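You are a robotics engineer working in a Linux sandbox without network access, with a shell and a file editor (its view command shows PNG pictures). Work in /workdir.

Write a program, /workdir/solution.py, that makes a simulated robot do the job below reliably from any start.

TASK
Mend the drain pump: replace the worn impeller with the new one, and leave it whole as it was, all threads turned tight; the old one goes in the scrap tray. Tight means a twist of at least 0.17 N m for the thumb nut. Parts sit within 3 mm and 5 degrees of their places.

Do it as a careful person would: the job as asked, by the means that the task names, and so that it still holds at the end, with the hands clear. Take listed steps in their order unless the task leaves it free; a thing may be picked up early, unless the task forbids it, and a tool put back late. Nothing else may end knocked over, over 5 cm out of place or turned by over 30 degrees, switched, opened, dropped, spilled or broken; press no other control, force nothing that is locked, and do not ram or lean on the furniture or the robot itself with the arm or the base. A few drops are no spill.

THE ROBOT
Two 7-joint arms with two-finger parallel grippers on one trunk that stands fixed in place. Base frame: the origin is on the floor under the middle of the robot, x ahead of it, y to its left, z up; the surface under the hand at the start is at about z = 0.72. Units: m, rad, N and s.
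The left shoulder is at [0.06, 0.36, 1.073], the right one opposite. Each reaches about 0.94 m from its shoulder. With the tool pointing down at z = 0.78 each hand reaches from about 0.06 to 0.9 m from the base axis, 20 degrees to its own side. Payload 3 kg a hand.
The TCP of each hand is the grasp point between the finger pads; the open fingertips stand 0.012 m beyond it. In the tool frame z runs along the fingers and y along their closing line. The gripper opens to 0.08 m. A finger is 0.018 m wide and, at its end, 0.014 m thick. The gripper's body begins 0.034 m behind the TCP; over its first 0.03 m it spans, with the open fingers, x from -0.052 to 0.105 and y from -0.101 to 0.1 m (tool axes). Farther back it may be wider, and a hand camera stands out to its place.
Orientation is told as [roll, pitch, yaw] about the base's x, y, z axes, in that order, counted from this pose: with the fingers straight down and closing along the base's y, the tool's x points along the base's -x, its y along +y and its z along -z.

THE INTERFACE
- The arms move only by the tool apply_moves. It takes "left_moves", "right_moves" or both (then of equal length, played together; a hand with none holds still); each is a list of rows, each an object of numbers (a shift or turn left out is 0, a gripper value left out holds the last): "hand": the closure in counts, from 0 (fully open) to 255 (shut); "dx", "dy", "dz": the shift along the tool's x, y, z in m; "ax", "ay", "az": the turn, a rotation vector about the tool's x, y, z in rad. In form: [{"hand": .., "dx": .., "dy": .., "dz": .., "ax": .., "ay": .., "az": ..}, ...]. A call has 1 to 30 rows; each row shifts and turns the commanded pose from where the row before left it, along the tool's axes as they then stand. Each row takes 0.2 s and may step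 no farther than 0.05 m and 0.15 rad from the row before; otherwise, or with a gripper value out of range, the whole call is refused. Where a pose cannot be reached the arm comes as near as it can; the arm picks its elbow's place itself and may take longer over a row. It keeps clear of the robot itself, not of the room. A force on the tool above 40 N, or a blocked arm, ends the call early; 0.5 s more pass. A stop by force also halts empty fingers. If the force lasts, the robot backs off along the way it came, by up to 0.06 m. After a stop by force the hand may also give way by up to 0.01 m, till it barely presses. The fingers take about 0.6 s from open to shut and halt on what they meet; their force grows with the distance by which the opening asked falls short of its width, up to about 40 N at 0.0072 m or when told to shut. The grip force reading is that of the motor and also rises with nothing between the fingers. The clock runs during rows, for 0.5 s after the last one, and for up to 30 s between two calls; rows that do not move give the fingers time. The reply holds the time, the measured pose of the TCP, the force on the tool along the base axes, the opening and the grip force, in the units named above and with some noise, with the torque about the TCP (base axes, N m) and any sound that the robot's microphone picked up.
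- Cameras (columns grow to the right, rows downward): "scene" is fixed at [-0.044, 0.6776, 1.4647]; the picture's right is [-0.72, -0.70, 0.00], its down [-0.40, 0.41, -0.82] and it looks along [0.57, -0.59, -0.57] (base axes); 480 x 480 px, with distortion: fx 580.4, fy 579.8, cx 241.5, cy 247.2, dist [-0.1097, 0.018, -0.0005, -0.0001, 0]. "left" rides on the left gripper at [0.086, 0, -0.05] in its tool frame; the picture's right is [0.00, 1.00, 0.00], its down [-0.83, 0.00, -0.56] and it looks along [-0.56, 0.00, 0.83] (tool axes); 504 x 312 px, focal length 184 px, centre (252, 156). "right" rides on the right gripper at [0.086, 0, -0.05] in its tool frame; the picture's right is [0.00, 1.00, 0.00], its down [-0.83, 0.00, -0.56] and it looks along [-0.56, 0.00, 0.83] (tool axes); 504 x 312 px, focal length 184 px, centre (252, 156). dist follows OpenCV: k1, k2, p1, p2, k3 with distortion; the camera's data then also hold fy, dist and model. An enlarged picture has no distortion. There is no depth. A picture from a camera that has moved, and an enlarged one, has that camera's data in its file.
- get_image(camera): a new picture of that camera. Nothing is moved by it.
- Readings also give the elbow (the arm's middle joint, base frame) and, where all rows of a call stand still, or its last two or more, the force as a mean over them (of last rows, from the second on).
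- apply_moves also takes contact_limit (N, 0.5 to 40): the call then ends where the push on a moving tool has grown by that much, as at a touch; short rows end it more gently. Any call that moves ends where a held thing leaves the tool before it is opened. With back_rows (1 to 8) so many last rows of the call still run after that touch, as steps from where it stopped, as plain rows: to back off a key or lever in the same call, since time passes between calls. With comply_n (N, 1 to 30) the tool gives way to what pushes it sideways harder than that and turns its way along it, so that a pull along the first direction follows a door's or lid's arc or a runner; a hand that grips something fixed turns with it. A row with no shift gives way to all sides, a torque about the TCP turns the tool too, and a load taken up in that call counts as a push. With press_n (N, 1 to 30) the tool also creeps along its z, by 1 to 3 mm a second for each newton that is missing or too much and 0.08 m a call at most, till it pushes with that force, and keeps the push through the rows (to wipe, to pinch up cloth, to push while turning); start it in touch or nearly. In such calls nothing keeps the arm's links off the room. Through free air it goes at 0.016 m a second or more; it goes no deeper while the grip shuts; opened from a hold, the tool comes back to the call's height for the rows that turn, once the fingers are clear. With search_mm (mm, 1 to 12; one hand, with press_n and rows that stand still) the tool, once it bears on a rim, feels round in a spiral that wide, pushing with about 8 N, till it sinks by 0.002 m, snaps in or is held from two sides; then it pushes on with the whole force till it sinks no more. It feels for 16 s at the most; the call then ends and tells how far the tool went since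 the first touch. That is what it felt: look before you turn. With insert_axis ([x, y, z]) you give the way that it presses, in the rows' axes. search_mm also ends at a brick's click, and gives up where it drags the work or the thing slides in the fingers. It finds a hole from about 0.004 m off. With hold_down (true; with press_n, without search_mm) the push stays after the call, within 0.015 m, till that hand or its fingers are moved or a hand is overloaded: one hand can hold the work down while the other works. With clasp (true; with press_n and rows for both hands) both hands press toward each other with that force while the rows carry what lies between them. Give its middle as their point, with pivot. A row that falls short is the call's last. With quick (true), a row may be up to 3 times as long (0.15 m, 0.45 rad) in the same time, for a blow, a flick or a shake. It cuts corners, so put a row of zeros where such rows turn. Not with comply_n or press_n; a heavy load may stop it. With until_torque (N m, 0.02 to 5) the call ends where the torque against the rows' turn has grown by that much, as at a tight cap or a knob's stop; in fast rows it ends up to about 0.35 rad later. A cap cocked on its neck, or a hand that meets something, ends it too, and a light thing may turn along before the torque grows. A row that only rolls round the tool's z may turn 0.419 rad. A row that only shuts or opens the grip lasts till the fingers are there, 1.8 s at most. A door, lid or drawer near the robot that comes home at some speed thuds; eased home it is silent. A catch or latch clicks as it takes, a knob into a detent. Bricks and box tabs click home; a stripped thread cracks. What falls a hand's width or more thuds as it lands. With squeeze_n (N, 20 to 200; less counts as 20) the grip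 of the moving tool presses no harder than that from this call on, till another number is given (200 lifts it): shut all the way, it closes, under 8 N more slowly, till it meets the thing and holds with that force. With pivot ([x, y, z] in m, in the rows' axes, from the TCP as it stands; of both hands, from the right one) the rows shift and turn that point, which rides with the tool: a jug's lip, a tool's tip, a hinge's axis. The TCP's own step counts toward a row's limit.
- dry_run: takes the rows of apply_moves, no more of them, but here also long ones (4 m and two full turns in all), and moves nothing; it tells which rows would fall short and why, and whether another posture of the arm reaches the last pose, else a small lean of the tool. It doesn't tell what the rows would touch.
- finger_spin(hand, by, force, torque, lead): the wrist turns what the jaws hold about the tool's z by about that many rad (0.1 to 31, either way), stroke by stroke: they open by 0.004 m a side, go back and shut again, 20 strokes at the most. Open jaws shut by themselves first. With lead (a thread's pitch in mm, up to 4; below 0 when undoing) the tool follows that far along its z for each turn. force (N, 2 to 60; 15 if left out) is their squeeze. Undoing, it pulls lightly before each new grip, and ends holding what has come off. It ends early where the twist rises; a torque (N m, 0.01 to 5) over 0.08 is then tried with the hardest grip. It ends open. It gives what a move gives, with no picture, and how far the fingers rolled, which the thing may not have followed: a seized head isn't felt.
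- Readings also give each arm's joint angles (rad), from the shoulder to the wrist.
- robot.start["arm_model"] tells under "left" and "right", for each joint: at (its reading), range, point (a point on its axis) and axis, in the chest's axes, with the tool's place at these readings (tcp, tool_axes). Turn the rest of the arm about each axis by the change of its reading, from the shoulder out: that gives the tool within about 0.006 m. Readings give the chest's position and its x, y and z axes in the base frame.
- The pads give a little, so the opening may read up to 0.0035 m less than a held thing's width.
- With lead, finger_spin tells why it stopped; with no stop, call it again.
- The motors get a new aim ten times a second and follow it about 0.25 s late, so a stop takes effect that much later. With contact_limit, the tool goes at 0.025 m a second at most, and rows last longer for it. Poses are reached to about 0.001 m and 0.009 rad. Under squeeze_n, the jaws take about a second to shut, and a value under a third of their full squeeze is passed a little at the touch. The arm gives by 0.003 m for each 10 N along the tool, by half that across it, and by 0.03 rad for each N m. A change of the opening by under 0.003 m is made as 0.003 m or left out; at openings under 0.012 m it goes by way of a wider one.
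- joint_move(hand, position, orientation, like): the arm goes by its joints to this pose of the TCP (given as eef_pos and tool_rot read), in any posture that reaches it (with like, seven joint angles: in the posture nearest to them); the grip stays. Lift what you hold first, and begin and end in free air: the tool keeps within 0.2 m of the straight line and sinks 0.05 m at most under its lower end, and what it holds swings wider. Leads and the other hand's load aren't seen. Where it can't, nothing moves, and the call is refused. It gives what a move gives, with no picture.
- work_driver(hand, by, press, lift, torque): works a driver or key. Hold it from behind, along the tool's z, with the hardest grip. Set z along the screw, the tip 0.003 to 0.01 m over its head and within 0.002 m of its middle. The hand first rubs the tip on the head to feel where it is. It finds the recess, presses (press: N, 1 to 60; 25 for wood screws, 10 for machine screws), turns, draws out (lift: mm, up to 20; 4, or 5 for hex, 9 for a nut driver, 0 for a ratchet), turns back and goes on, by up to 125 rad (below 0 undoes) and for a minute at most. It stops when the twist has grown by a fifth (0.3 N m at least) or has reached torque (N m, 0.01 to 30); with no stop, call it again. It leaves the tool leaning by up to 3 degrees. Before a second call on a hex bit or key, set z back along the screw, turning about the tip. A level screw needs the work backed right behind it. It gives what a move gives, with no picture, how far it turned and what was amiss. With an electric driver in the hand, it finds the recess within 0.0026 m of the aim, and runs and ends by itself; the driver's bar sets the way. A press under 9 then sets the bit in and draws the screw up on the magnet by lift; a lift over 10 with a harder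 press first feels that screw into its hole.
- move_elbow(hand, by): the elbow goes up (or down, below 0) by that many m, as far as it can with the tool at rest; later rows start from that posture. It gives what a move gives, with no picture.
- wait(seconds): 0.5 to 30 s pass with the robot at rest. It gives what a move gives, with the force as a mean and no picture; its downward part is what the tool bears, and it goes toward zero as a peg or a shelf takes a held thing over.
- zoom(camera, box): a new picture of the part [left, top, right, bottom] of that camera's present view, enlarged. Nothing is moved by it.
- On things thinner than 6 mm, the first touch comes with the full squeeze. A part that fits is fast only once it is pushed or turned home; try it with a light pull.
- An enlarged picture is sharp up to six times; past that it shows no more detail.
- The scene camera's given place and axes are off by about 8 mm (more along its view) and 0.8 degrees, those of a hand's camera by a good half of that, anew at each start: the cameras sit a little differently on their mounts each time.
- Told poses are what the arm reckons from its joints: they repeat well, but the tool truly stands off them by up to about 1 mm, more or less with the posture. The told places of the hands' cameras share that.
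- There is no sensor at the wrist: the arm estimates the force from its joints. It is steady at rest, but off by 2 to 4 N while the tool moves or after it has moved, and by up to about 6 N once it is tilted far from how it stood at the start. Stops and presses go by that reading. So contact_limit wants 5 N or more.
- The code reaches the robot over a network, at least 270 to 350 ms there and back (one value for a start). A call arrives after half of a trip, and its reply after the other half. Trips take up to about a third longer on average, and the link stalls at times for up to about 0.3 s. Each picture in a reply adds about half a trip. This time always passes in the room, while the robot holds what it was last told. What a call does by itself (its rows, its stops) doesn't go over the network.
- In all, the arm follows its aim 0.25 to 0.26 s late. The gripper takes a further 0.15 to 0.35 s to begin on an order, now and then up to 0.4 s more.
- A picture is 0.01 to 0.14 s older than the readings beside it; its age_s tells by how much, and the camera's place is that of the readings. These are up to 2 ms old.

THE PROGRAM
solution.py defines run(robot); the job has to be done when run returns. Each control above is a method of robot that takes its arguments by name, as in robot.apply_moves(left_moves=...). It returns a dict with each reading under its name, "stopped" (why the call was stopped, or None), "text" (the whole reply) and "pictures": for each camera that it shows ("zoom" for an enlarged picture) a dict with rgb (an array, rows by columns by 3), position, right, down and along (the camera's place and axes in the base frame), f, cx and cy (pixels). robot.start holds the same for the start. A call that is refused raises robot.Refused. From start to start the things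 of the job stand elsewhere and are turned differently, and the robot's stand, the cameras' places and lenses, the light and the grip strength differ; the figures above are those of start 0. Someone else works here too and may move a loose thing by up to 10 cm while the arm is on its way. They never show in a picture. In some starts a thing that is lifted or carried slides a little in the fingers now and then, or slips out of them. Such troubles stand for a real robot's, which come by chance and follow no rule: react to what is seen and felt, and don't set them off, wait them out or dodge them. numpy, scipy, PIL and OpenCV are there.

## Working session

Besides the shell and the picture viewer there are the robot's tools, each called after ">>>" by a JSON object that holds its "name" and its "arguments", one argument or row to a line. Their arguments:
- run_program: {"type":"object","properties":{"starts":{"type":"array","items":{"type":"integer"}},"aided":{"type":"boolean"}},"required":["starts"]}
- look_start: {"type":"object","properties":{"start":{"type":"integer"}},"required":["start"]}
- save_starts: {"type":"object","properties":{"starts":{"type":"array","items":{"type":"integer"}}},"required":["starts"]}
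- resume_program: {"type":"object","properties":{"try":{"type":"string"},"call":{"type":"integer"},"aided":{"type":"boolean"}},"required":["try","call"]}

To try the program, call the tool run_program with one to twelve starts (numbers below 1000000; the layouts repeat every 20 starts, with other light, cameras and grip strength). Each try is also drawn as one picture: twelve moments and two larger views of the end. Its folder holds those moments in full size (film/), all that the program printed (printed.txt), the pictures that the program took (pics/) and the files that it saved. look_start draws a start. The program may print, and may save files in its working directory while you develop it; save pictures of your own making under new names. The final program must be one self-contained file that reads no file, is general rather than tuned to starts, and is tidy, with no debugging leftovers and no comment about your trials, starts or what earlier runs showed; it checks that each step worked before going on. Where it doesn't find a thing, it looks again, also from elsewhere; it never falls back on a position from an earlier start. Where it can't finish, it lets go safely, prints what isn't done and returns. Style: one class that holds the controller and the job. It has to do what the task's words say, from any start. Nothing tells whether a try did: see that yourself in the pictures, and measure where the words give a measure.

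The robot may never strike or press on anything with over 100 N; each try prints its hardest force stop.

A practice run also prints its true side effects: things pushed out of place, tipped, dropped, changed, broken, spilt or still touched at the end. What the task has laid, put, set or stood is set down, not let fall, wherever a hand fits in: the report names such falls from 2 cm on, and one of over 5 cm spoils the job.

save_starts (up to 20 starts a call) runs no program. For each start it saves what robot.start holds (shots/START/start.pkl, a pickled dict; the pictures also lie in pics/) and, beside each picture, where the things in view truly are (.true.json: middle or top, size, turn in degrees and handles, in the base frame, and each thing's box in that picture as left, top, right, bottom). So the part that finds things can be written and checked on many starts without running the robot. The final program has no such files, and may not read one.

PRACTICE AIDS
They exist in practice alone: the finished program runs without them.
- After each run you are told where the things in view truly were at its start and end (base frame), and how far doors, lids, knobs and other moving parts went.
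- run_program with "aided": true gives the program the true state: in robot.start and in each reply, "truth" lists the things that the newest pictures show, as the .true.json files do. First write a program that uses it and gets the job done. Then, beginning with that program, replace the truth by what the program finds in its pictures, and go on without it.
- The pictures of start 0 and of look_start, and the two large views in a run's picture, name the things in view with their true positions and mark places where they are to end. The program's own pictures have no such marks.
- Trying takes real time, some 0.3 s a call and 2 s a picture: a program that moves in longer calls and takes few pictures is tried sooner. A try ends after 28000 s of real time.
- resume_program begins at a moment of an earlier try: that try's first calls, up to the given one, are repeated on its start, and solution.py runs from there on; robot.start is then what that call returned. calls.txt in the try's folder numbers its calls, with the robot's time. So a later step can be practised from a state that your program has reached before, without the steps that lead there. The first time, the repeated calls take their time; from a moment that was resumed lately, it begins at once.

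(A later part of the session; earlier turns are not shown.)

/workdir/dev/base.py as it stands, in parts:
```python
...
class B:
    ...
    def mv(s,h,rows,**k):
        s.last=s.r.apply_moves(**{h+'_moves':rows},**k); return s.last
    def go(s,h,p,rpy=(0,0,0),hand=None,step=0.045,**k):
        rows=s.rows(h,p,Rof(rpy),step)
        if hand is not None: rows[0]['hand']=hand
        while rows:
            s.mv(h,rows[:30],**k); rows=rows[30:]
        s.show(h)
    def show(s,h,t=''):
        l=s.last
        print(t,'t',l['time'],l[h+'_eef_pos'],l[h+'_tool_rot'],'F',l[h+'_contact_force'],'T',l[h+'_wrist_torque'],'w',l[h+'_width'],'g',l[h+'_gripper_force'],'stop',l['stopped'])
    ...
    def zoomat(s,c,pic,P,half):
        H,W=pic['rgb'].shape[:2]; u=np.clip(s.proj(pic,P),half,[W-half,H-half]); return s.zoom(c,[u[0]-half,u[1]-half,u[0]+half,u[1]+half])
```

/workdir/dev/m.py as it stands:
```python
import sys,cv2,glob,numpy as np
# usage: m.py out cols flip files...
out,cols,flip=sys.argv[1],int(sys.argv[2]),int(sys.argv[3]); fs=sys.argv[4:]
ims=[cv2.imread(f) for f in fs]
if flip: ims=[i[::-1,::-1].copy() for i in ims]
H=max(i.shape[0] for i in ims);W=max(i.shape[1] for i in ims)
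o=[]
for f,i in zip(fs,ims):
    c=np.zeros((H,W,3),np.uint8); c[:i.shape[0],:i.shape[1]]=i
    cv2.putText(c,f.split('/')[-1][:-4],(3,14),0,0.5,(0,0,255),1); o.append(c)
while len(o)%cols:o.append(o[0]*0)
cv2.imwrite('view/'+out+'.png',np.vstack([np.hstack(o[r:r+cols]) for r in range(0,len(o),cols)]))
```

View /workdir/view/a.png

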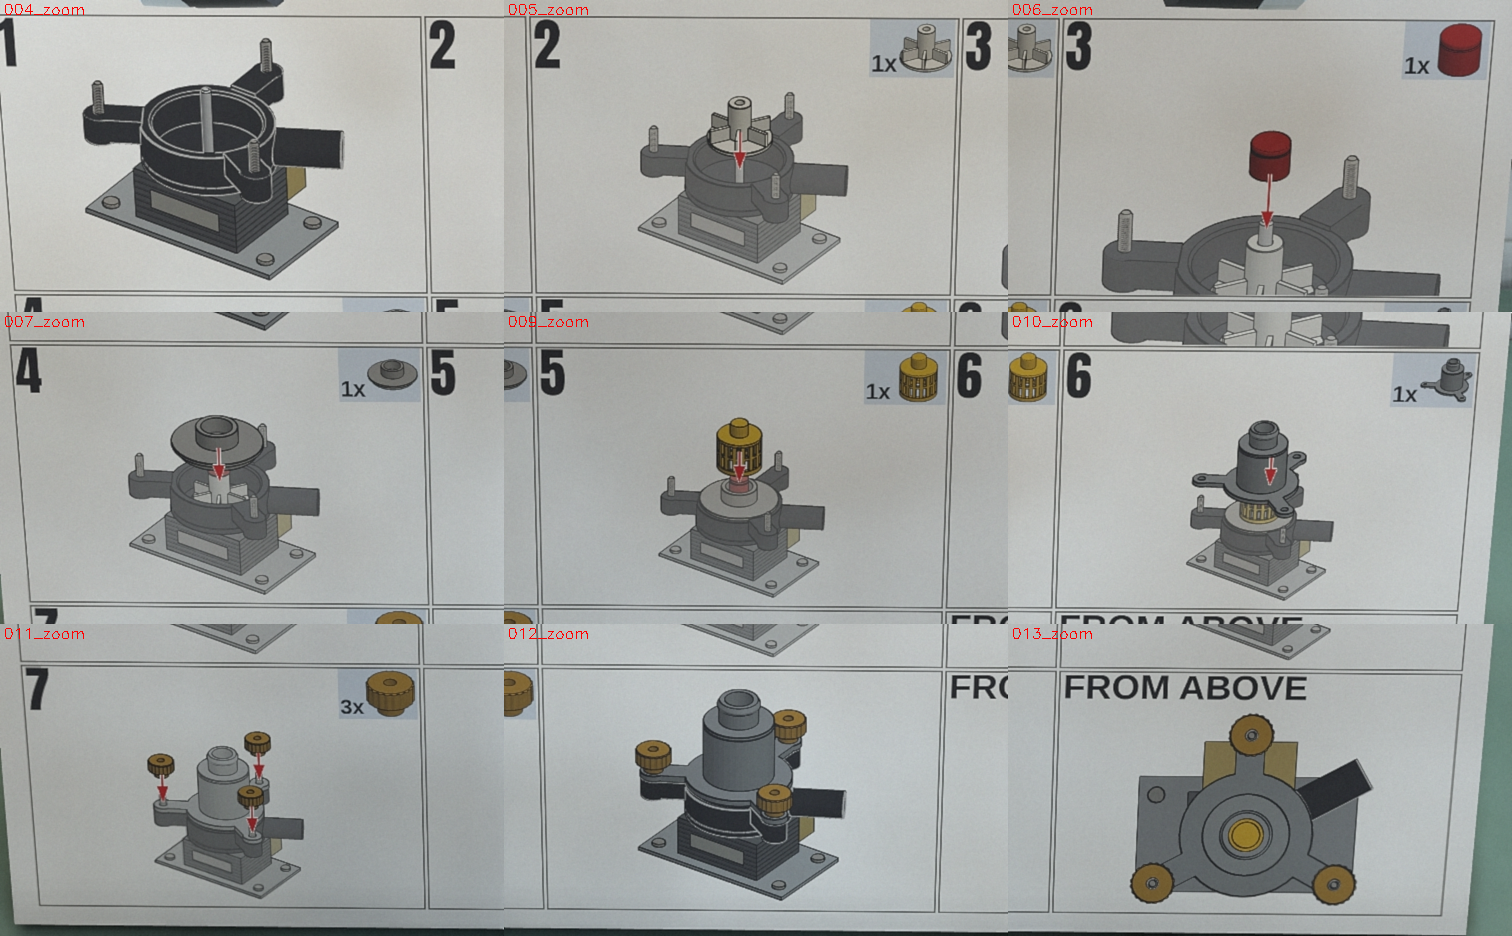

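>>> {"name": "run_program", "arguments": {
  "starts": [13],
  "aided": true
}}

```text
start 13: the program ran to its end; ended at 19 s after 18 calls; force stops 0; side effects: none; picture: runs/004_start13/film.png
truly, at the start (base frame, m): new impeller middle [0.469, 0.196, 0.735], turned 75.0 degrees; yellow strainer middle [0.39, 0.03, 0.809], turned -90.0 degrees; grey pump cover middle [0.405, 0.03, 0.822], turned -90.0 degrees; thumb nut middle [0.45, 0.03, 0.801], turned -90.0 degrees; thumb nut middle [0.36, 0.082, 0.801], turned -90.0 degrees; thumb nut middle [0.36, -0.022, 0.801], turned -90.0 degrees; scrap tray top [0.383, -0.233, 0.724], turned -73.0 degrees; pump leaflet middle [0.678, -0.055, 0.853], turned -90.0 degrees; scrap tray middle [0.383, -0.233, 0.735], turned -73.0 degrees
truly, at the end (base frame, m): new impeller middle [0.469, 0.196, 0.735], turned 75.0 degrees; wear plate middle [0.39, 0.03, 0.789], turned -90.0 degrees; yellow strainer middle [0.39, 0.03, 0.809], turned -90.0 degrees; grey pump cover middle [0.405, 0.03, 0.822], turned -90.0 degrees; thumb nut middle [0.45, 0.03, 0.801], turned -90.0 degrees; thumb nut middle [0.36, 0.082, 0.801], turned -90.0 degrees; thumb nut middle [0.36, -0.022, 0.801], turned -90.0 degrees; pump leaflet middle [0.678, -0.055, 0.853], turned -90.0 degrees
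 t 1.9 [0.4493, 0.5001, 1.0994] [-0.002, 0.0, 0.0] F [2.4, -1.1, -0.9] T [-0.1, 0.27, 0.04] w 0.0802 g 0.0 stop None
 t 4.3 [0.4001, 0.0304, 1.0304] [-0.003, -0.002, 0.0] F [-0.1, -1.8, -0.4] T [0.37, -0.03, -0.06] w 0.0802 g 0.1 stop None
 t 5.8 [0.3592, 0.0303, 0.9002] [0.0, 0.0, 0.0] F [0.3, -0.6, -0.3] T [0.03, 0.07, 0.09] w 0.0802 g 0.2 stop None
 t 8.5 [0.3804, 0.0296, 0.9303] [0.01, 0.6, 0.009] F [0.8, 1.8, 1.1] T [-0.11, -0.17, 0.04] w 0.0802 g 0.1 stop None
 t 11.1 [0.4403, 0.1959, 0.9688] [-0.005, 0.006, -0.007] F [-0.3, -1.4, -0.1] T [0.29, -0.12, -0.11] w 0.0802 g 0.1 stop None
 t 12.9 [0.4408, 0.1966, 0.7994] [0.002, 0.0, 0.002] F [0.0, 0.7, -0.8] T [0.08, -0.08, -0.01] w 0.0802 g 0.1 stop None
 t 15.3 [0.4199, 0.1959, 0.8999] [-0.003, 0.493, 0.002] F [0.2, 0.4, -2.1] T [0.05, -0.04, 0.11] w 0.0802 g 0.1 stop None
 t 17.4 [0.5058, 0.1959, 0.8015] [0.0, 0.503, -0.004] F [0.2, 0.7, 0.7] T [-0.12, -0.17, 0.05] w 0.0802 g 0.1 stop None
```

```bash
cd /workdir; python3 dev/m.py a 4 1 $(ls runs/004_start13/pics/*.png | grep -v 000_)
```

```text
(no output)
```

View /workdir/view/a.png

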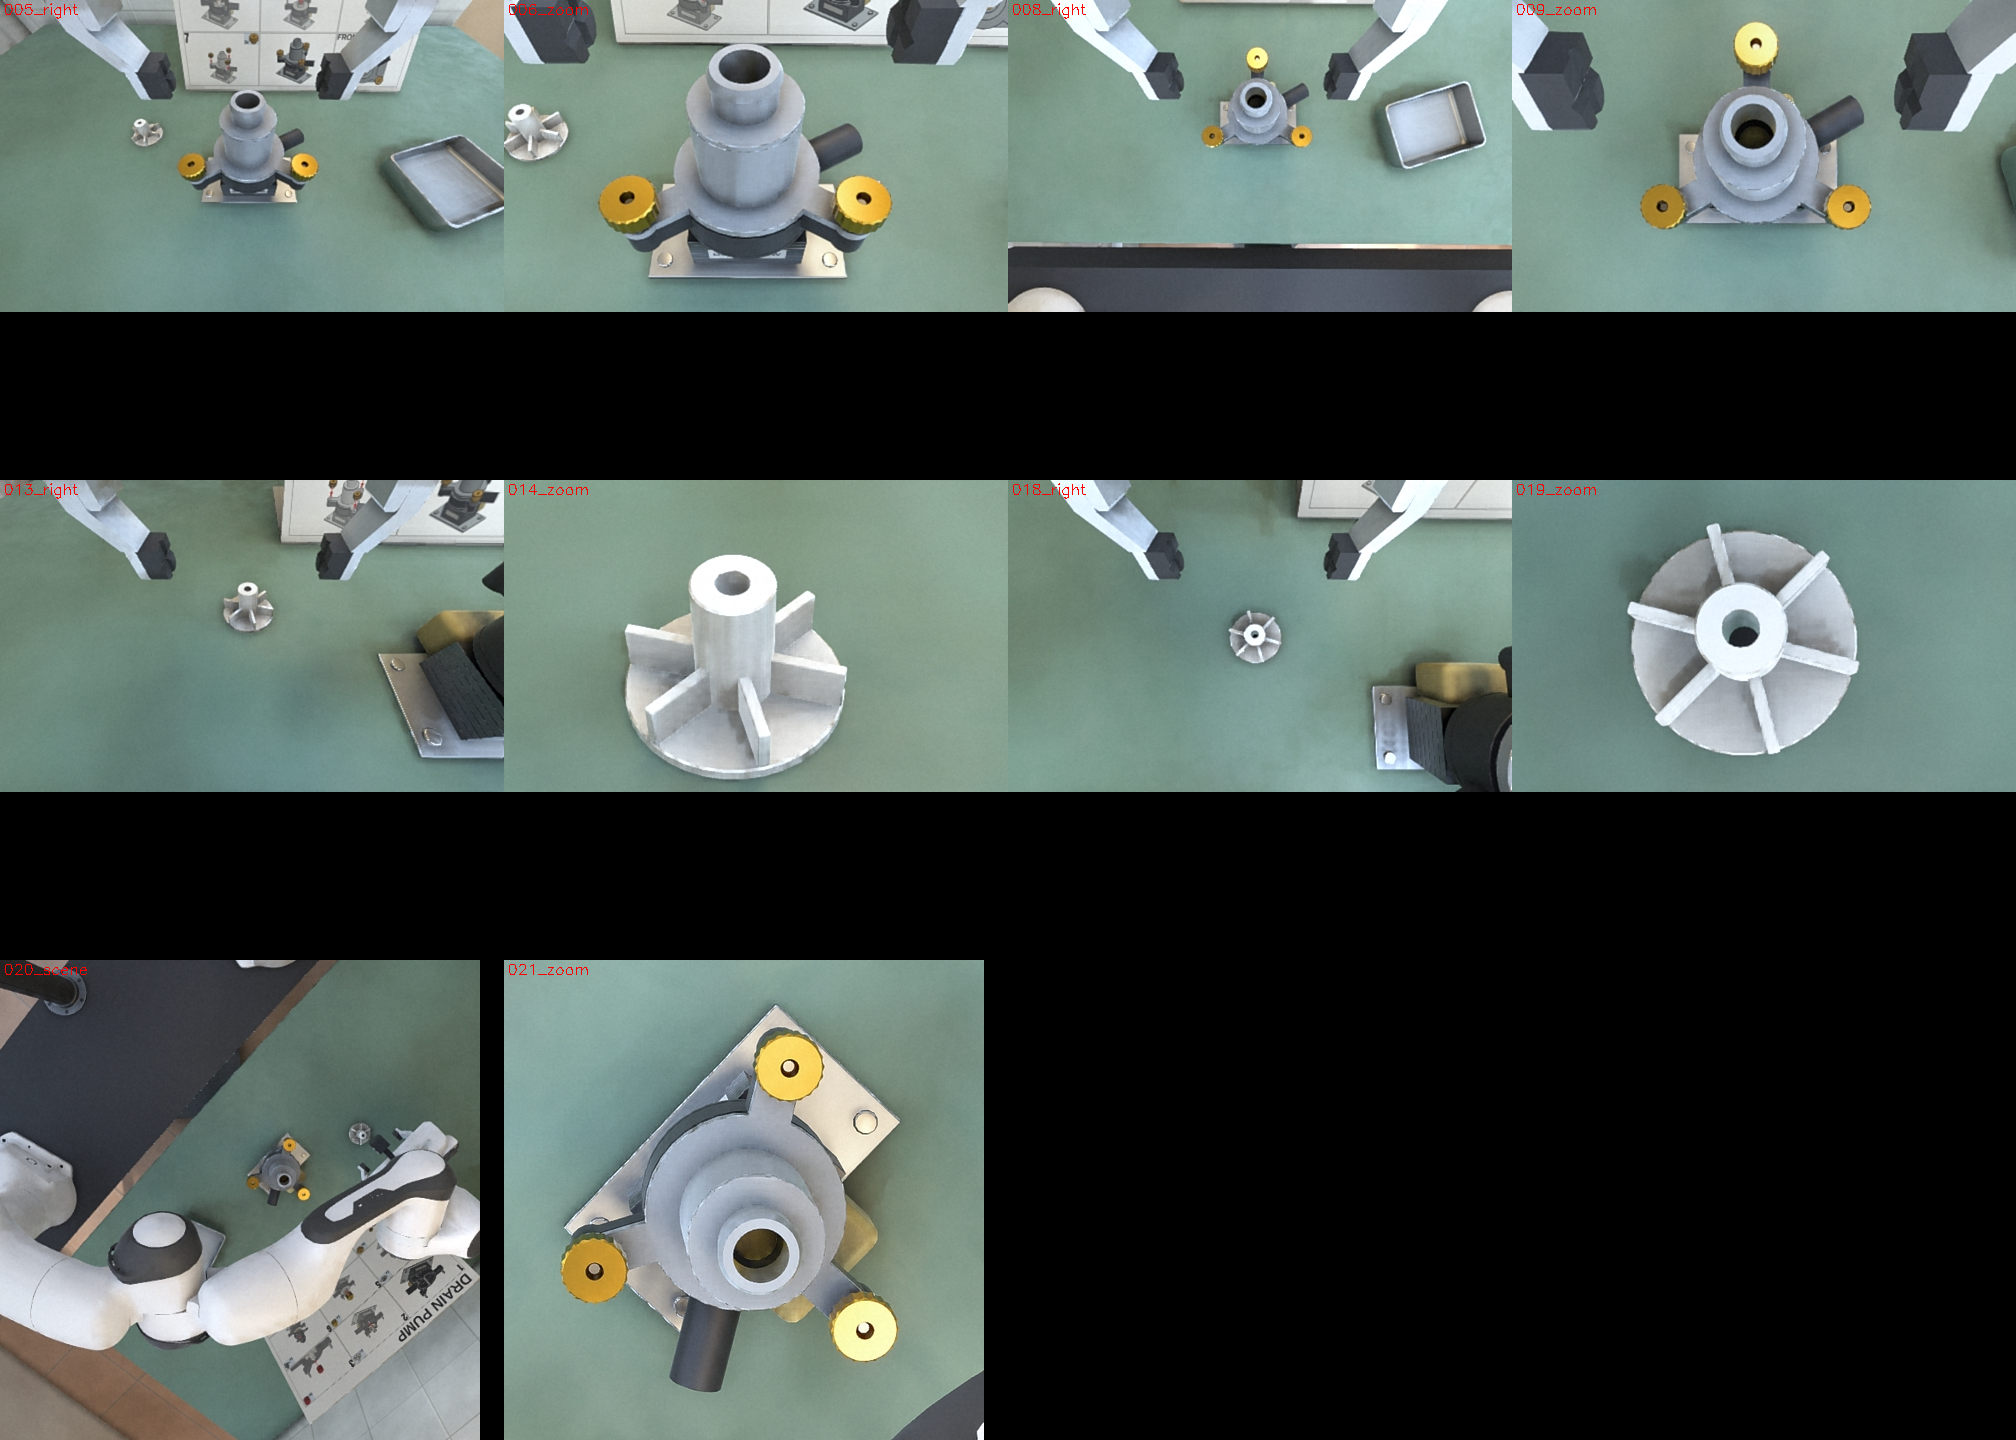

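```bash
cd /workdir; cat >> dev/base.py <<'E'
    def truth(s,names=None):
        t=s.last.get('truth')
        if isinstance(t,dict): t=t['things']
        for o in t or []:
            if 'leaflet' in o['name'] or 'tray' in o['name']: continue
            if names and not any(n in o['name'] for n in names): continue
            print('   ',{k:v for k,v in o.items() if k!='box'})
    def grip(s,h,w=None,n=4,**k):
        c=255 if w is None else float(np.clip(255*(1-w/0.08),0,255))
        s.mv(h,[{'hand':c}]+[{}]*(n-1),**k); s.show(h,'grip')
    def look(s,c):
        s.last=s.r.get_image(camera=c); return s.last['pictures'][c]
E
cat > dev/e1.py <<'E'
def run(robot):
    b=B(robot)
    C=np.array([0.39,0.03,0])
    b.go('left',[0.45,0.33,1.0],(0,0,-1.2))
    b.go('left',[0.45,0.30,0.86],(0,-0.8,-1.8))
    N=C+[-0.03,-0.052,0]
    b.go('right',N+[0,0,0.95],(0,0,np.pi/3),hand=120)
    b.go('right',N+[0,0,0.85],(0,0,np.pi/3))
    b.go('right',N+[0,0,0.811],(0,0,np.pi/3),contact_limit=8)
    p=b.look('left'); b.truth(); b.zoomat('left',p,N+[0,0,0.85],60)
    p=b.look('right')
    b.last=robot.finger_spin(hand='right',by=-1.0,force=30,lead=-1.0)
    print(b.last['text'])
    p=b.look('left'); b.truth(); b.zoomat('left',p,N+[0,0,0.85],60)
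    p=b.look('right')
E
cat dev/base.py dev/e1.py > solution.py
```

```text
(no output)
```

>>> {"name": "run_program", "arguments": {
  "starts": [13],
  "aided": true
}}

```text
start 13: the program ran to its end; ended at 29 s after 12 calls; force stops 0; side effects: pump housing is still touched; picture: runs/005_start13/film.png
truly, at the start (base frame, m): new impeller middle [0.469, 0.196, 0.735], turned 75.0 degrees; yellow strainer middle [0.39, 0.03, 0.809], turned -90.0 degrees; grey pump cover middle [0.405, 0.03, 0.822], turned -90.0 degrees; thumb nut middle [0.45, 0.03, 0.801], turned -90.0 degrees; thumb nut middle [0.36, 0.082, 0.801], turned -90.0 degrees; thumb nut middle [0.36, -0.022, 0.801], turned -90.0 degrees; scrap tray top [0.383, -0.233, 0.724], turned -73.0 degrees; pump leaflet middle [0.678, -0.055, 0.853], turned -90.0 degrees; scrap tray middle [0.383, -0.233, 0.735], turned -73.0 degrees
truly, at the end (base frame, m): new impeller middle [0.469, 0.196, 0.735], turned 75.0 degrees; wear plate middle [0.39, 0.03, 0.789], turned -90.0 degrees; yellow strainer middle [0.39, 0.03, 0.809], turned -90.0 degrees; grey pump cover middle [0.405, 0.03, 0.822], turned -90.0 degrees; thumb nut middle [0.45, 0.03, 0.801], turned -90.0 degrees; thumb nut middle [0.36, 0.082, 0.801], turned -90.0 degrees; thumb nut middle [0.36, -0.022, 0.801], turned -32.0 degrees; scrap tray middle [0.383, -0.233, 0.735], turned -73.0 degrees; pump leaflet middle [0.678, -0.055, 0.853], turned -90.0 degrees
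0.045], 'yaw': -90.0, 'tilt': 0, 'foot_top_z': [0.787, 0.832]}
    {'name': 'grey pump cover', 'centre': [0.405, 0.03, 0.822], 'size': [0.122, 0.109, 0.07], 'yaw': -90.0, 'tilt': 0, 'foot_top_z': [0.787, 0.857]}
    {'name': 'thumb nut', 'centre': [0.45, 0.03, 0.801], 'size': [0.025, 0.025, 0.018], 'yaw': -90.0, 'tilt': 0, 'foot_top_z': [0.792, 0.81]}
    {'name': 'thumb nut', 'centre': [0.36, 0.082, 0.801], 'size': [0.025, 0.025, 0.018], 'yaw': -90.0, 'tilt': 0, 'foot_top_z': [0.792, 0.81]}
    {'name': 'thumb nut', 'centre': [0.36, -0.022, 0.801], 'size': [0.025, 0.025, 0.018], 'yaw': -90.0, 'tilt': 0, 'foot_top_z': [0.792, 0.81]}
time: 27.5
left_eef_pos: [0.4508, 0.3004, 0.8606]
left_tool_rot: [0.002, -0.798, -1.789]
left_contact_force: [2.0, -0.5, -1.0]
left_mean force: [1.93, -0.37, -0.99]
left_wrist_torque: [-0.2, 0.23, -0.03]
left_width: 0.0802
left_gripper_force: 0.0
left_joint angles: [0.375, 0.185, -0.485, 2.527, 0.995, 1.073, -2.684]
left_elbow: [0.195, 0.3479, 1.3698]
right_eef_pos: [0.36, -0.0222, 0.8118]
right_tool_rot: [-0.003, -0.003, 2.023]
right_contact_force: [-1.9, -2.7, -1.6]
right_mean force: [-1.73, -2.17, -1.21]
right_wrist_torque: [0.19, -0.11, 0.1]
right_width: 0.0376
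right_gripper_force: 0.1
right_joint angles: [0.298, 0.307, 0.475, 2.538, -0.403, 0.351, -0.888]
right_elbow: [0.2071, -0.275, 1.3519]
chest position: [0.0, 0.0001, 1.0729]
chest axes: [[1.0, 0.0, 0.0], [0.0, 1.0, 0.0001], [0.0, -0.0001, 1.0]]
fingers rolled: -0.995
strokes: 2
    {'name': 'new impeller', 'centre': [0.469, 0.196, 0.735], 'size': [0.046, 0.046, 0.03], 'yaw': 75.0, 'tilt': 0, 'foot_top_z': [0.72, 0.75]}
    {'name': 'wear plate', 'centre': [0.39, 0.03, 0.789], 'size': [0.07, 0.07, 0.022], 'yaw': -90.0, 'tilt': 0, 'foot_top_z': [0.778, 0.8]}
    {'name': 'yellow strainer', 'centre': [0.39, 0.03, 0.809], 'size': [0.04, 0.04, 0.045], 'yaw': -90.0, 'tilt': 0, 'foot_top_z': [0.787, 0.832]}
    {'name': 'grey pump cover', 'centre': [0.405, 0.03, 0.822], 'size': [0.122, 0.109, 0.07], 'yaw': -90.0, 'tilt': 0, 'foot_top_z': [0.787, 0.857]}
    {'name': 'thumb nut', 'centre': [0.45, 0.03, 0.801], 'size': [0.025, 0.025, 0.018], 'yaw': -90.0, 'tilt': 0, 'foot_top_z': [0.792, 0.81]}
    {'name': 'thumb nut', 'centre': [0.36, 0.082, 0.801], 'size': [0.025, 0.025, 0.018], 'yaw': -90.0, 'tilt': 0, 'foot_top_z': [0.792, 0.81]}
    {'name': 'thumb nut', 'centre': [0.36, -0.022, 0.801], 'size': [0.025, 0.025, 0.018], 'yaw': -32.0, 'tilt': 0, 'foot_top_z': [0.792, 0.81]}
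```

```bash
cd /workdir; head -8 runs/005_start13/printed.txt | cut -c1-200; cat runs/005_start13/calls.txt; python3 dev/m.py a 3 1 $(ls runs/005_start13/pics/*.png | grep -v 000_)
```

```text
 t 2.5 [0.4501, 0.3293, 0.9997] [0.002, -0.002, -1.208] F [1.9, 0.0, 0.4] T [-0.13, 0.17, 0.15] w 0.0802 g 0.0 stop None
 t 4.8 [0.451, 0.3002, 0.8607] [0.005, -0.799, -1.792] F [1.9, 0.1, -1.3] T [-0.37, 0.35, 0.09] w 0.0802 g 0.1 stop None
 t 7.2 [0.36, -0.0216, 0.9504] [0.0, 0.003, 1.049] F [1.9, 1.6, 0.2] T [-0.09, 0.18, 0.03] w 0.0422 g 0.2 stop None
 t 8.6 [0.3602, -0.0219, 0.85] [0.002, -0.002, 1.044] F [0.0, -0.8, 0.4] T [0.24, -0.03, 0.05] w 0.0422 g 0.1 stop None
 t 11.3 [0.3602, -0.0218, 0.8119] [0.002, -0.005, 1.044] F [-0.2, 0.6, 0.7] T [0.12, -0.01, 0.22] w 0.0422 g 0.1 stop stopped in row 1 (right hand): the force on the tool changed by as much as was ask
    {'name': 'new impeller', 'centre': [0.469, 0.196, 0.735], 'size': [0.046, 0.046, 0.03], 'yaw': 75.0, 'tilt': 0, 'foot_top_z': [0.72, 0.75]}
    {'name': 'wear plate', 'centre': [0.39, 0.03, 0.789], 'size': [0.07, 0.07, 0.022], 'yaw': -90.0, 'tilt': 0, 'foot_top_z': [0.778, 0.8]}
    {'name': 'yellow strainer', 'centre': [0.39, 0.03, 0.809], 'size': [0.04, 0.04, 0.045], 'yaw': -90.0, 'tilt': 0, 'foot_top_z': [0.787, 0.832]}
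1 2.5 s apply_moves
2 4.8 s apply_moves
3 7.2 s apply_moves
4 8.6 s apply_moves
5 11.3 s apply_moves
6 11.6 s get_image
7 12.0 s zoom
8 12.4 s get_image
9 27.5 s finger_spin
10 27.7 s get_image
11 28.2 s zoom
12 28.6 s get_image
```

View /workdir/view/a.png

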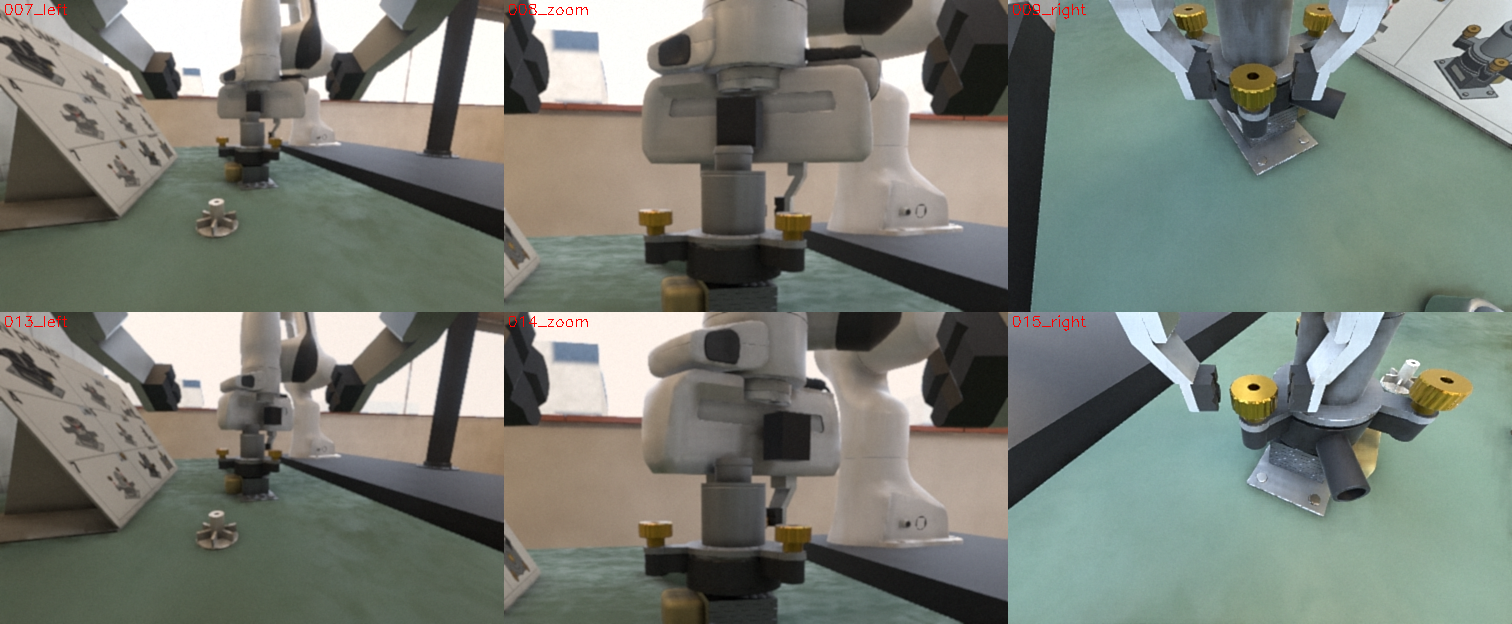

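View /workdir/runs/005_start13/film.png

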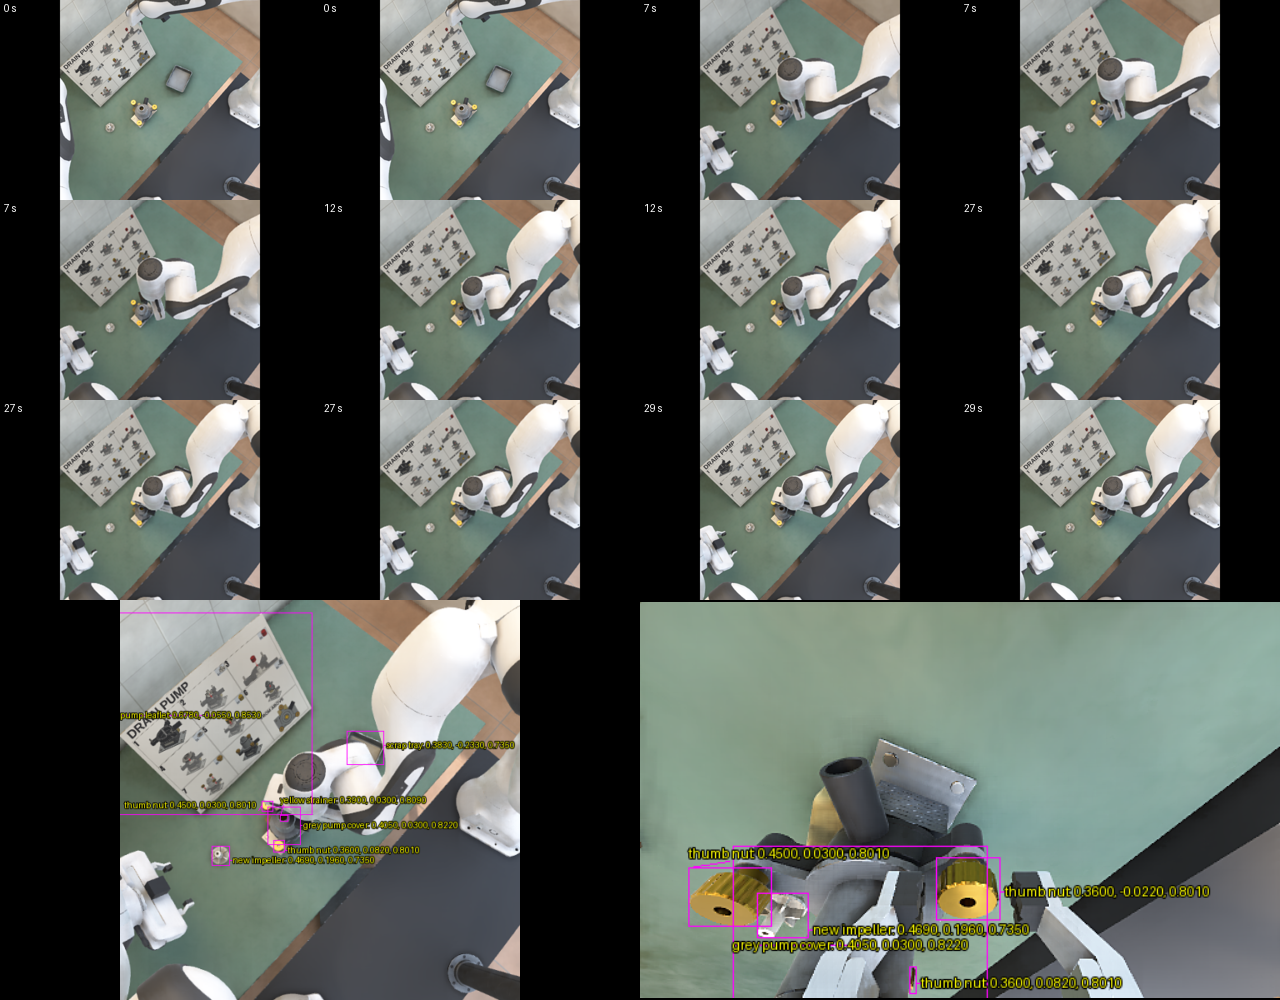

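```bash
cd /workdir; cat > dev/e1.py <<'E'
def nut(b,N):
    t=b.last['truth']
    if isinstance(t,dict): t=t['things']
    for o in t:
        if o['name']=='thumb nut' and np.hypot(*(np.array(o['centre'][:2])-N[:2]))<0.02: print('    nut',o['centre'],o['yaw'],o['tilt'],o['foot_top_z'])
def run(robot):
    b=B(robot)
    C=np.array([0.39,0.03,0])
    b.go('left',[0.45,0.33,1.0],(0,0,-1.2))
    b.go('left',[0.42,0.26,0.86],(0,-0.8,-1.8))
    N=C+[-0.03,-0.052,0]
    y0=np.pi/3; A=0.65
    b.go('right',N+[0,0,0.95],(0,0,y0-A),hand=140)
    b.go('right',N+[0,0,0.84],(0,0,y0-A))
    b.go('right',N+[0,0,0.815],(0,0,y0-A),contact_limit=8)
    p=b.look('right'); nut(b,N); b.zoomat('right',p,N+[0,0,0.81],45)
    for i in range(14):
        b.mv('right',[{'hand':255}]+[{'az':-2*A/4}]*4+[{},{}],squeeze_n=30); b.show('right','turn')
        p=b.look('right'); nut(b,N)
        if i==0:
            b.zoomat('right',p,N+[0,0,0.81],45)
            p=b.look('left'); b.zoomat('left',p,N+[0,0,0.83],45)
        b.mv('right',[{'hand':145}]+[{'az':2*A/4}]*4); b.show('right','back')
E
cat dev/base.py dev/e1.py > solution.py
```

```text
(no output)
```

>>> {"name": "run_program", "arguments": {
  "starts": [13],
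  "aided": true
}}

```text
start 13: the program ran to its end; ended at 93 s after 52 calls; force stops 0; side effects: none; picture: runs/006_start13/film.png
truly, at the start (base frame, m): new impeller middle [0.469, 0.196, 0.735], turned 75.0 degrees; yellow strainer middle [0.39, 0.03, 0.809], turned -90.0 degrees; grey pump cover middle [0.405, 0.03, 0.822], turned -90.0 degrees; thumb nut middle [0.45, 0.03, 0.801], turned -90.0 degrees; thumb nut middle [0.36, 0.082, 0.801], turned -90.0 degrees; thumb nut middle [0.36, -0.022, 0.801], turned -90.0 degrees; scrap tray top [0.383, -0.233, 0.724], turned -73.0 degrees; pump leaflet middle [0.678, -0.055, 0.853], turned -90.0 degrees; scrap tray middle [0.383, -0.233, 0.735], turned -73.0 degrees
truly, at the end (base frame, m): new impeller middle [0.469, 0.196, 0.735], turned 75.0 degrees; wear plate middle [0.39, 0.03, 0.789], turned -90.0 degrees; yellow strainer middle [0.39, 0.03, 0.809], turned -90.0 degrees; grey pump cover middle [0.405, 0.03, 0.822], turned -90.0 degrees; thumb nut middle [0.45, 0.03, 0.801], turned -90.0 degrees; thumb nut middle [0.36, 0.082, 0.801], turned -90.0 degrees; thumb nut middle [0.36, -0.022, 0.804], turned -128.0 degrees; scrap tray middle [0.383, -0.233, 0.735], turned -73.0 degrees; pump leaflet middle [0.678, -0.055, 0.853], turned -90.0 degrees
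-1.4] T [0.09, 0.05, 0.09] w 0.0346 g 0.1 stop None
turn t 50.8 [0.3604, -0.0229, 0.8147] [0.002, 0.0, 1.7] F [4.1, -3.9, 0.6] T [-0.1, 0.18, -0.03] w 0.0239 g 30.1 stop None
    nut [0.36, -0.022, 0.802] 68.0 0 [0.793, 0.811]
back t 53.9 [0.3597, -0.022, 0.8147] [0.002, -0.001, 0.391] F [0.4, -1.0, -0.4] T [0.13, -0.08, -0.04] w 0.0342 g 0.0 stop None
turn t 56.6 [0.3604, -0.0223, 0.815] [0.002, 0.002, 1.701] F [2.5, -1.3, 0.2] T [-0.08, 0.07, -0.09] w 0.0236 g 26.7 stop None
    nut [0.36, -0.022, 0.802] 143.0 0 [0.793, 0.811]
back t 59.2 [0.3597, -0.0216, 0.8151] [0.002, -0.002, 0.387] F [1.8, -0.3, -0.3] T [-0.03, 0.13, 0.04] w 0.0346 g 0.0 stop None
turn t 62.2 [0.3601, -0.0225, 0.8151] [0.002, 0.002, 1.703] F [3.2, -2.4, 0.3] T [-0.02, 0.08, -0.06] w 0.0239 g 29.2 stop None
    nut [0.36, -0.022, 0.803] -143.0 0 [0.794, 0.812]
back t 64.8 [0.3598, -0.0218, 0.8151] [0.0, -0.002, 0.385] F [-0.7, 1.1, -2.3] T [-0.16, -0.02, 0.09] w 0.0342 g 0.0 stop None
turn t 67.6 [0.3601, -0.0222, 0.8152] [-0.002, 0.0, 1.7] F [3.7, -2.9, -0.8] T [-0.03, 0.05, -0.13] w 0.0236 g 26.9 stop None
    nut [0.36, -0.022, 0.803] -68.0 0 [0.794, 0.812]
back t 70.5 [0.3595, -0.0219, 0.8151] [0.005, -0.002, 0.388] F [-0.9, -0.2, 0.3] T [0.15, -0.11, -0.05] w 0.0346 g 0.0 stop None
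turn t 73.2 [0.3604, -0.0226, 0.815] [0.002, -0.004, 1.702] F [2.6, -0.8, 1.0] T [-0.2, -0.1, -0.04] w 0.0239 g 29.5 stop None
    nut [0.36, -0.022, 0.803] 7.0 0 [0.794, 0.812]
back t 76.3 [0.3587, -0.0217, 0.8151] [-0.002, 0.0, 0.389] F [0.0, 0.4, -0.3] T [0.09, -0.05, -0.04] w 0.0342 g 0.0 stop None
turn t 79.1 [0.3605, -0.0224, 0.8151] [0.0, 0.002, 1.698] F [2.8, -1.5, -0.2] T [-0.14, -0.01, 0.09] w 0.0236 g 27.1 stop None
    nut [0.36, -0.022, 0.803] 82.0 0 [0.794, 0.812]
back t 81.7 [0.3596, -0.0219, 0.8149] [0.005, 0.0, 0.391] F [-0.7, -0.2, -0.4] T [0.04, -0.02, -0.06] w 0.0346 g 0.1 stop None
turn t 84.7 [0.3603, -0.0223, 0.8149] [0.0, 0.001, 1.7] F [1.8, -1.2, -0.8] T [-0.05, -0.08, 0.02] w 0.0243 g 29.8 stop None
    nut [0.36, -0.022, 0.804] 157.0 0 [0.795, 0.813]
back t 87.3 [0.3593, -0.021, 0.815] [-0.002, -0.002, 0.389] F [-1.4, -0.9, -0.4] T [0.13, -0.13, 0.04] w 0.0342 g 0.0 stop None
turn t 90.0 [0.3602, -0.0225, 0.8153] [-0.003, 0.0, 1.7] F [1.9, -2.2, 1.2] T [0.07, 0.01, -0.16] w 0.0236 g 29.0 stop None
    nut [0.36, -0.022, 0.804] -128.0 0 [0.795, 0.813]
back t 92.5 [0.3585, -0.0218, 0.815] [0.003, -0.002, 0.393] F [-0.8, 1.5, -0.9] T [-0.06, 0.01, 0.0] w 0.0346 g 0.0 stop None
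```

```bash
cd /workdir; head -26 runs/006_start13/printed.txt | cut -c1-170; python3 dev/m.py a 2 1 $(ls runs/006_start13/pics/*zoom.png | grep -v 000_) $(ls runs/006_start13/pics/*right.png | tail -1); tail -2 runs/006_start13/calls.txt
```

```text
 t 2.5 [0.4501, 0.3293, 0.9997] [0.002, -0.002, -1.208] F [1.9, 0.0, 0.4] T [-0.13, 0.17, 0.15] w 0.0802 g 0.0 stop None
 t 4.8 [0.4202, 0.2603, 0.861] [0.002, -0.803, -1.789] F [2.6, 0.2, -1.1] T [-0.35, 0.38, 0.05] w 0.0802 g 0.1 stop None
 t 8.0 [0.3616, -0.0219, 0.9495] [0.004, 0.004, 0.393] F [1.5, 0.9, 0.2] T [-0.15, 0.12, -0.06] w 0.0361 g 0.1 stop None
 t 9.5 [0.3599, -0.0225, 0.8403] [-0.005, -0.002, 0.401] F [0.4, -0.7, 0.6] T [0.04, 0.05, 0.15] w 0.0361 g 0.0 stop None
 t 11.3 [0.3598, -0.0221, 0.8148] [0.002, 0.003, 0.392] F [0.4, -0.8, 1.2] T [0.24, -0.03, 0.11] w 0.0361 g 0.1 stop None
    nut [0.36, -0.022, 0.801] -90.0 0 [0.792, 0.81]
turn t 15.9 [0.3603, -0.0223, 0.8152] [0.004, 0.0, 1.695] F [2.6, -2.6, -0.1] T [-0.12, -0.02, 0.08] w 0.0239 g 28.7 stop None
    nut [0.36, -0.022, 0.801] -15.0 0 [0.792, 0.81]
back t 19.6 [0.3597, -0.0216, 0.8149] [0.004, 0.002, 0.393] F [1.1, 0.6, 0.2] T [-0.04, 0.07, -0.07] w 0.035 g 0.2 stop None
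turn t 22.6 [0.3603, -0.0229, 0.8151] [0.002, 0.002, 1.698] F [3.8, -4.0, 0.1] T [0.0, -0.05, 0.05] w 0.0239 g 28.4 stop None
    nut [0.36, -0.022, 0.801] 58.0 0 [0.792, 0.81]
back t 25.4 [0.3591, -0.0209, 0.8152] [0.0, -0.002, 0.387] F [0.7, 0.4, 1.2] T [0.09, 0.02, 0.02] w 0.035 g 0.2 stop None
turn t 28.2 [0.3603, -0.0226, 0.8156] [-0.002, 0.002, 1.698] F [3.2, -3.1, -1.3] T [0.05, 0.09, -0.04] w 0.0239 g 29.8 stop None
    nut [0.36, -0.022, 0.801] 132.0 0 [0.792, 0.81]
back t 30.6 [0.3595, -0.0214, 0.8152] [0.005, 0.002, 0.391] F [-0.8, 0.6, -0.8] T [-0.04, -0.15, 0.02] w 0.0338 g 0.1 stop None
turn t 33.2 [0.3603, -0.0231, 0.8152] [0.002, 0.003, 1.696] F [4.8, -4.9, 0.4] T [0.21, -0.02, 0.04] w 0.0236 g 28.9 stop None
    nut [0.36, -0.022, 0.802] -156.0 0 [0.793, 0.811]
back t 36.4 [0.3598, -0.0216, 0.8151] [0.005, -0.002, 0.389] F [0.1, -1.7, -0.9] T [0.26, -0.07, -0.05] w 0.0346 g 0.0 stop None
turn t 39.4 [0.3603, -0.022, 0.8154] [0.0, -0.004, 1.7] F [3.3, -3.5, -0.8] T [0.11, 0.15, -0.06] w 0.0239 g 29.3 stop None
    nut [0.36, -0.022, 0.802] -81.0 0 [0.793, 0.811]
back t 41.9 [0.3594, -0.0213, 0.8154] [0.0, -0.002, 0.394] F [-0.1, -0.7, 0.1] T [0.12, 0.13, -0.09] w 0.0342 g 0.0 stop None
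turn t 44.9 [0.3604, -0.0224, 0.8156] [0.002, 0.002, 1.691] F [1.8, -3.3, 2.5] T [0.19, 0.07, -0.16] w 0.0236 g 26.6 stop None
    nut [0.36, -0.022, 0.802] -7.0 0 [0.793, 0.811]
back t 48.0 [0.36, -0.0216, 0.8151] [0.001, -0.002, 0.393] F [-0.1, 0.0, -1.4] T [0.09, 0.05, 0.09] w 0.0346 g 0.1 stop None
turn t 50.8 [0.3604, -0.0229, 0.8147] [0.002, 0.0, 1.7] F [4.1, -3.9, 0.6] T [-0.1, 0.18, -0.03] w 0.0239 g 30.1 stop None
    nut [0.36, -0.022, 0.802] 68.0 0 [0.793, 0.811]
51 90.3 s get_image
52 92.5 s apply_moves
```

View /workdir/view/a.png

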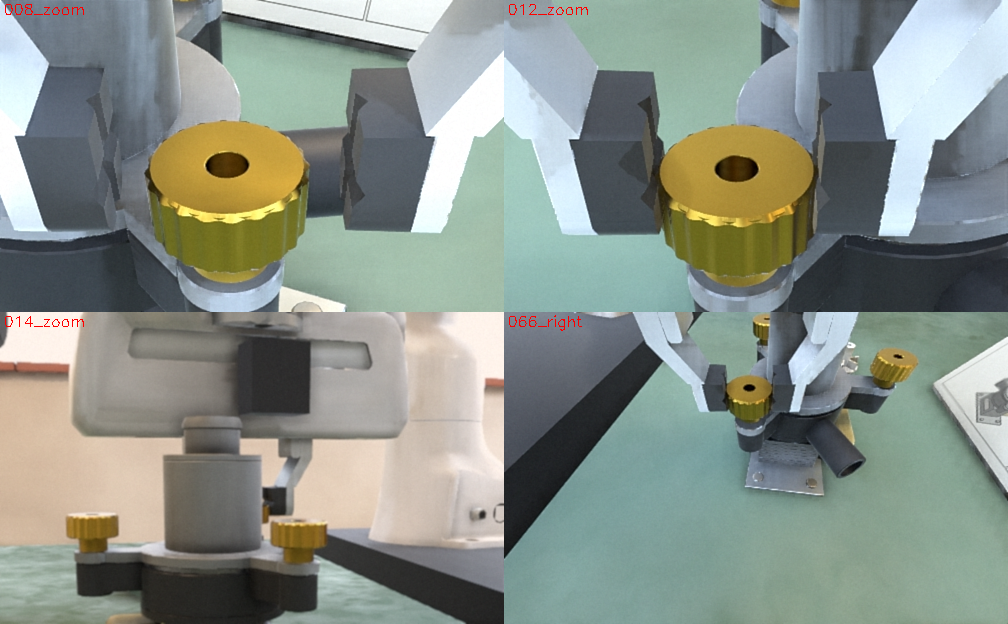

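```bash
cd /workdir; cat > dev/e1.py <<'E'
def nut(b,N):
    t=b.last['truth']
    if isinstance(t,dict): t=t['things']
    for o in t:
        if o['name']=='thumb nut' and np.hypot(*(np.array(o['centre'][:2])-N[:2]))<0.02:
            print('    nut',o['centre'],o['yaw'],o['tilt'],o['foot_top_z']); return o
def run(robot):
    b=B(robot)
    C=np.array([0.39,0.03,0])
    N=C+[-0.03,-0.052,0]
    y0=np.pi/3; A=0.65
    b.go('right',N+[0,0,0.818],(0,0,y0-A))
    for i in range(20):
        st=[{'hand':255}]+[{'az':-2*A/4,'dz':-0.00005}]*4+[{'hand':145}]+[{'az':2*A/4}]*4
        b.mv('right',st*2+[{'hand':255}]+[{'az':-2*A/4,'dz':-0.00005}]*4,squeeze_n=30); b.show('right','turn')
        b.mv('right',[{'dz':-0.001},{'dz':-0.001},{},{},{}]); b.show('right','pull')
        p=b.look('right'); o=nut(b,N)
        if b.last['right_contact_force'][2]>-3 and o['centre'][2]>0.8+0.003+(i+1)*0.00062+0.002:
            b.mv('right',[{'dz':-0.005}]*4);b.show('right','up'); p=b.look('right'); o=nut(b,N); b.zoomat('right',p,N+[0,0,0.81],45); break
        b.mv('right',[{'dz':0.002},{'hand':145}]+[{'az':2*A/4}]*4)
E
cat dev/base.py dev/e1.py > solution.py
```

```text
(no output)
```

>>> {"name": "resume_program", "arguments": {
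  "try": "runs/006_start13",
  "call": 52,
  "aided": true
}}

```text
start 13: the program crashed; ended at 105 s after 4 calls; force stops 0; side effects: pump nut2 is still touched; picture: runs/007_start13/film.png
truly, at the start (base frame, m): new impeller middle [0.469, 0.196, 0.735], turned 75.0 degrees; yellow strainer middle [0.39, 0.03, 0.809], turned -90.0 degrees; grey pump cover middle [0.405, 0.03, 0.822], turned -90.0 degrees; thumb nut middle [0.45, 0.03, 0.801], turned -90.0 degrees; thumb nut middle [0.36, 0.082, 0.801], turned -90.0 degrees; thumb nut middle [0.36, -0.022, 0.801], turned -90.0 degrees; scrap tray top [0.383, -0.233, 0.724], turned -73.0 degrees; pump leaflet middle [0.678, -0.055, 0.853], turned -90.0 degrees; scrap tray middle [0.383, -0.233, 0.735], turned -73.0 degrees
truly, at the end (base frame, m): new impeller middle [0.469, 0.196, 0.735], turned 75.0 degrees; yellow strainer middle [0.39, 0.03, 0.809], turned -90.0 degrees; grey pump cover middle [0.405, 0.03, 0.822], turned -90.0 degrees; thumb nut middle [0.45, 0.03, 0.801], turned -90.0 degrees; thumb nut middle [0.36, 0.082, 0.801], turned -90.0 degrees; thumb nut middle [0.36, -0.022, 0.804], turned 88.0 degrees; scrap tray middle [0.383, -0.233, 0.735], turned -73.0 degrees; pump leaflet middle [0.678, -0.055, 0.853], turned -90.0 degrees
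 t 93.4 [0.3612, -0.0218, 0.8182] [0.003, -0.001, 0.4] F [-1.3, 1.8, -0.6] T [-0.17, -0.04, -0.08] w 0.0346 g 0.1 stop None
turn t 102.5 [0.3603, -0.0212, 0.8191] [-0.001, 0.002, 1.707] F [-1.7, 1.9, 0.3] T [0.1, 0.04, -0.03] w 0.0239 g 28.7 stop None
pull t 104.3 [0.3603, -0.0213, 0.8192] [0.0, 0.002, 1.709] F [0.0, 3.6, -5.4] T [0.11, 0.03, 0.0] w 0.0239 g 29.1 stop None
    nut [0.36, -0.022, 0.804] 88.0 0 [0.795, 0.813]
Traceback (most recent call last):
  File "solution.py", line 69, in run
    if b.last['right_contact_force'][2]>-3 and o['centre'][2]>0.8+0.003+(i+1)*0.00062+0.002:
       ~~~~~~^^^^^^^^^^^^^^^^^^^^^^^
KeyError: 'right_contact_force'
```

```bash
cd /workdir; cat $(ls -d runs/* | tail -1)/printed.txt | cut -c1-170
```

```text
 t 93.4 [0.3612, -0.0218, 0.8182] [0.003, -0.001, 0.4] F [-1.3, 1.8, -0.6] T [-0.17, -0.04, -0.08] w 0.0346 g 0.1 stop None
turn t 102.5 [0.3603, -0.0212, 0.8191] [-0.001, 0.002, 1.707] F [-1.7, 1.9, 0.3] T [0.1, 0.04, -0.03] w 0.0239 g 28.7 stop None
pull t 104.3 [0.3603, -0.0213, 0.8192] [0.0, 0.002, 1.709] F [0.0, 3.6, -5.4] T [0.11, 0.03, 0.0] w 0.0239 g 29.1 stop None
    nut [0.36, -0.022, 0.804] 88.0 0 [0.795, 0.813]
Traceback (most recent call last):
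  File "solution.py", line 69, in run
    if b.last['right_contact_force'][2]>-3 and o['centre'][2]>0.8+0.003+(i+1)*0.00062+0.002:
       ~~~~~~^^^^^^^^^^^^^^^^^^^^^^^
KeyError: 'right_contact_force'
```

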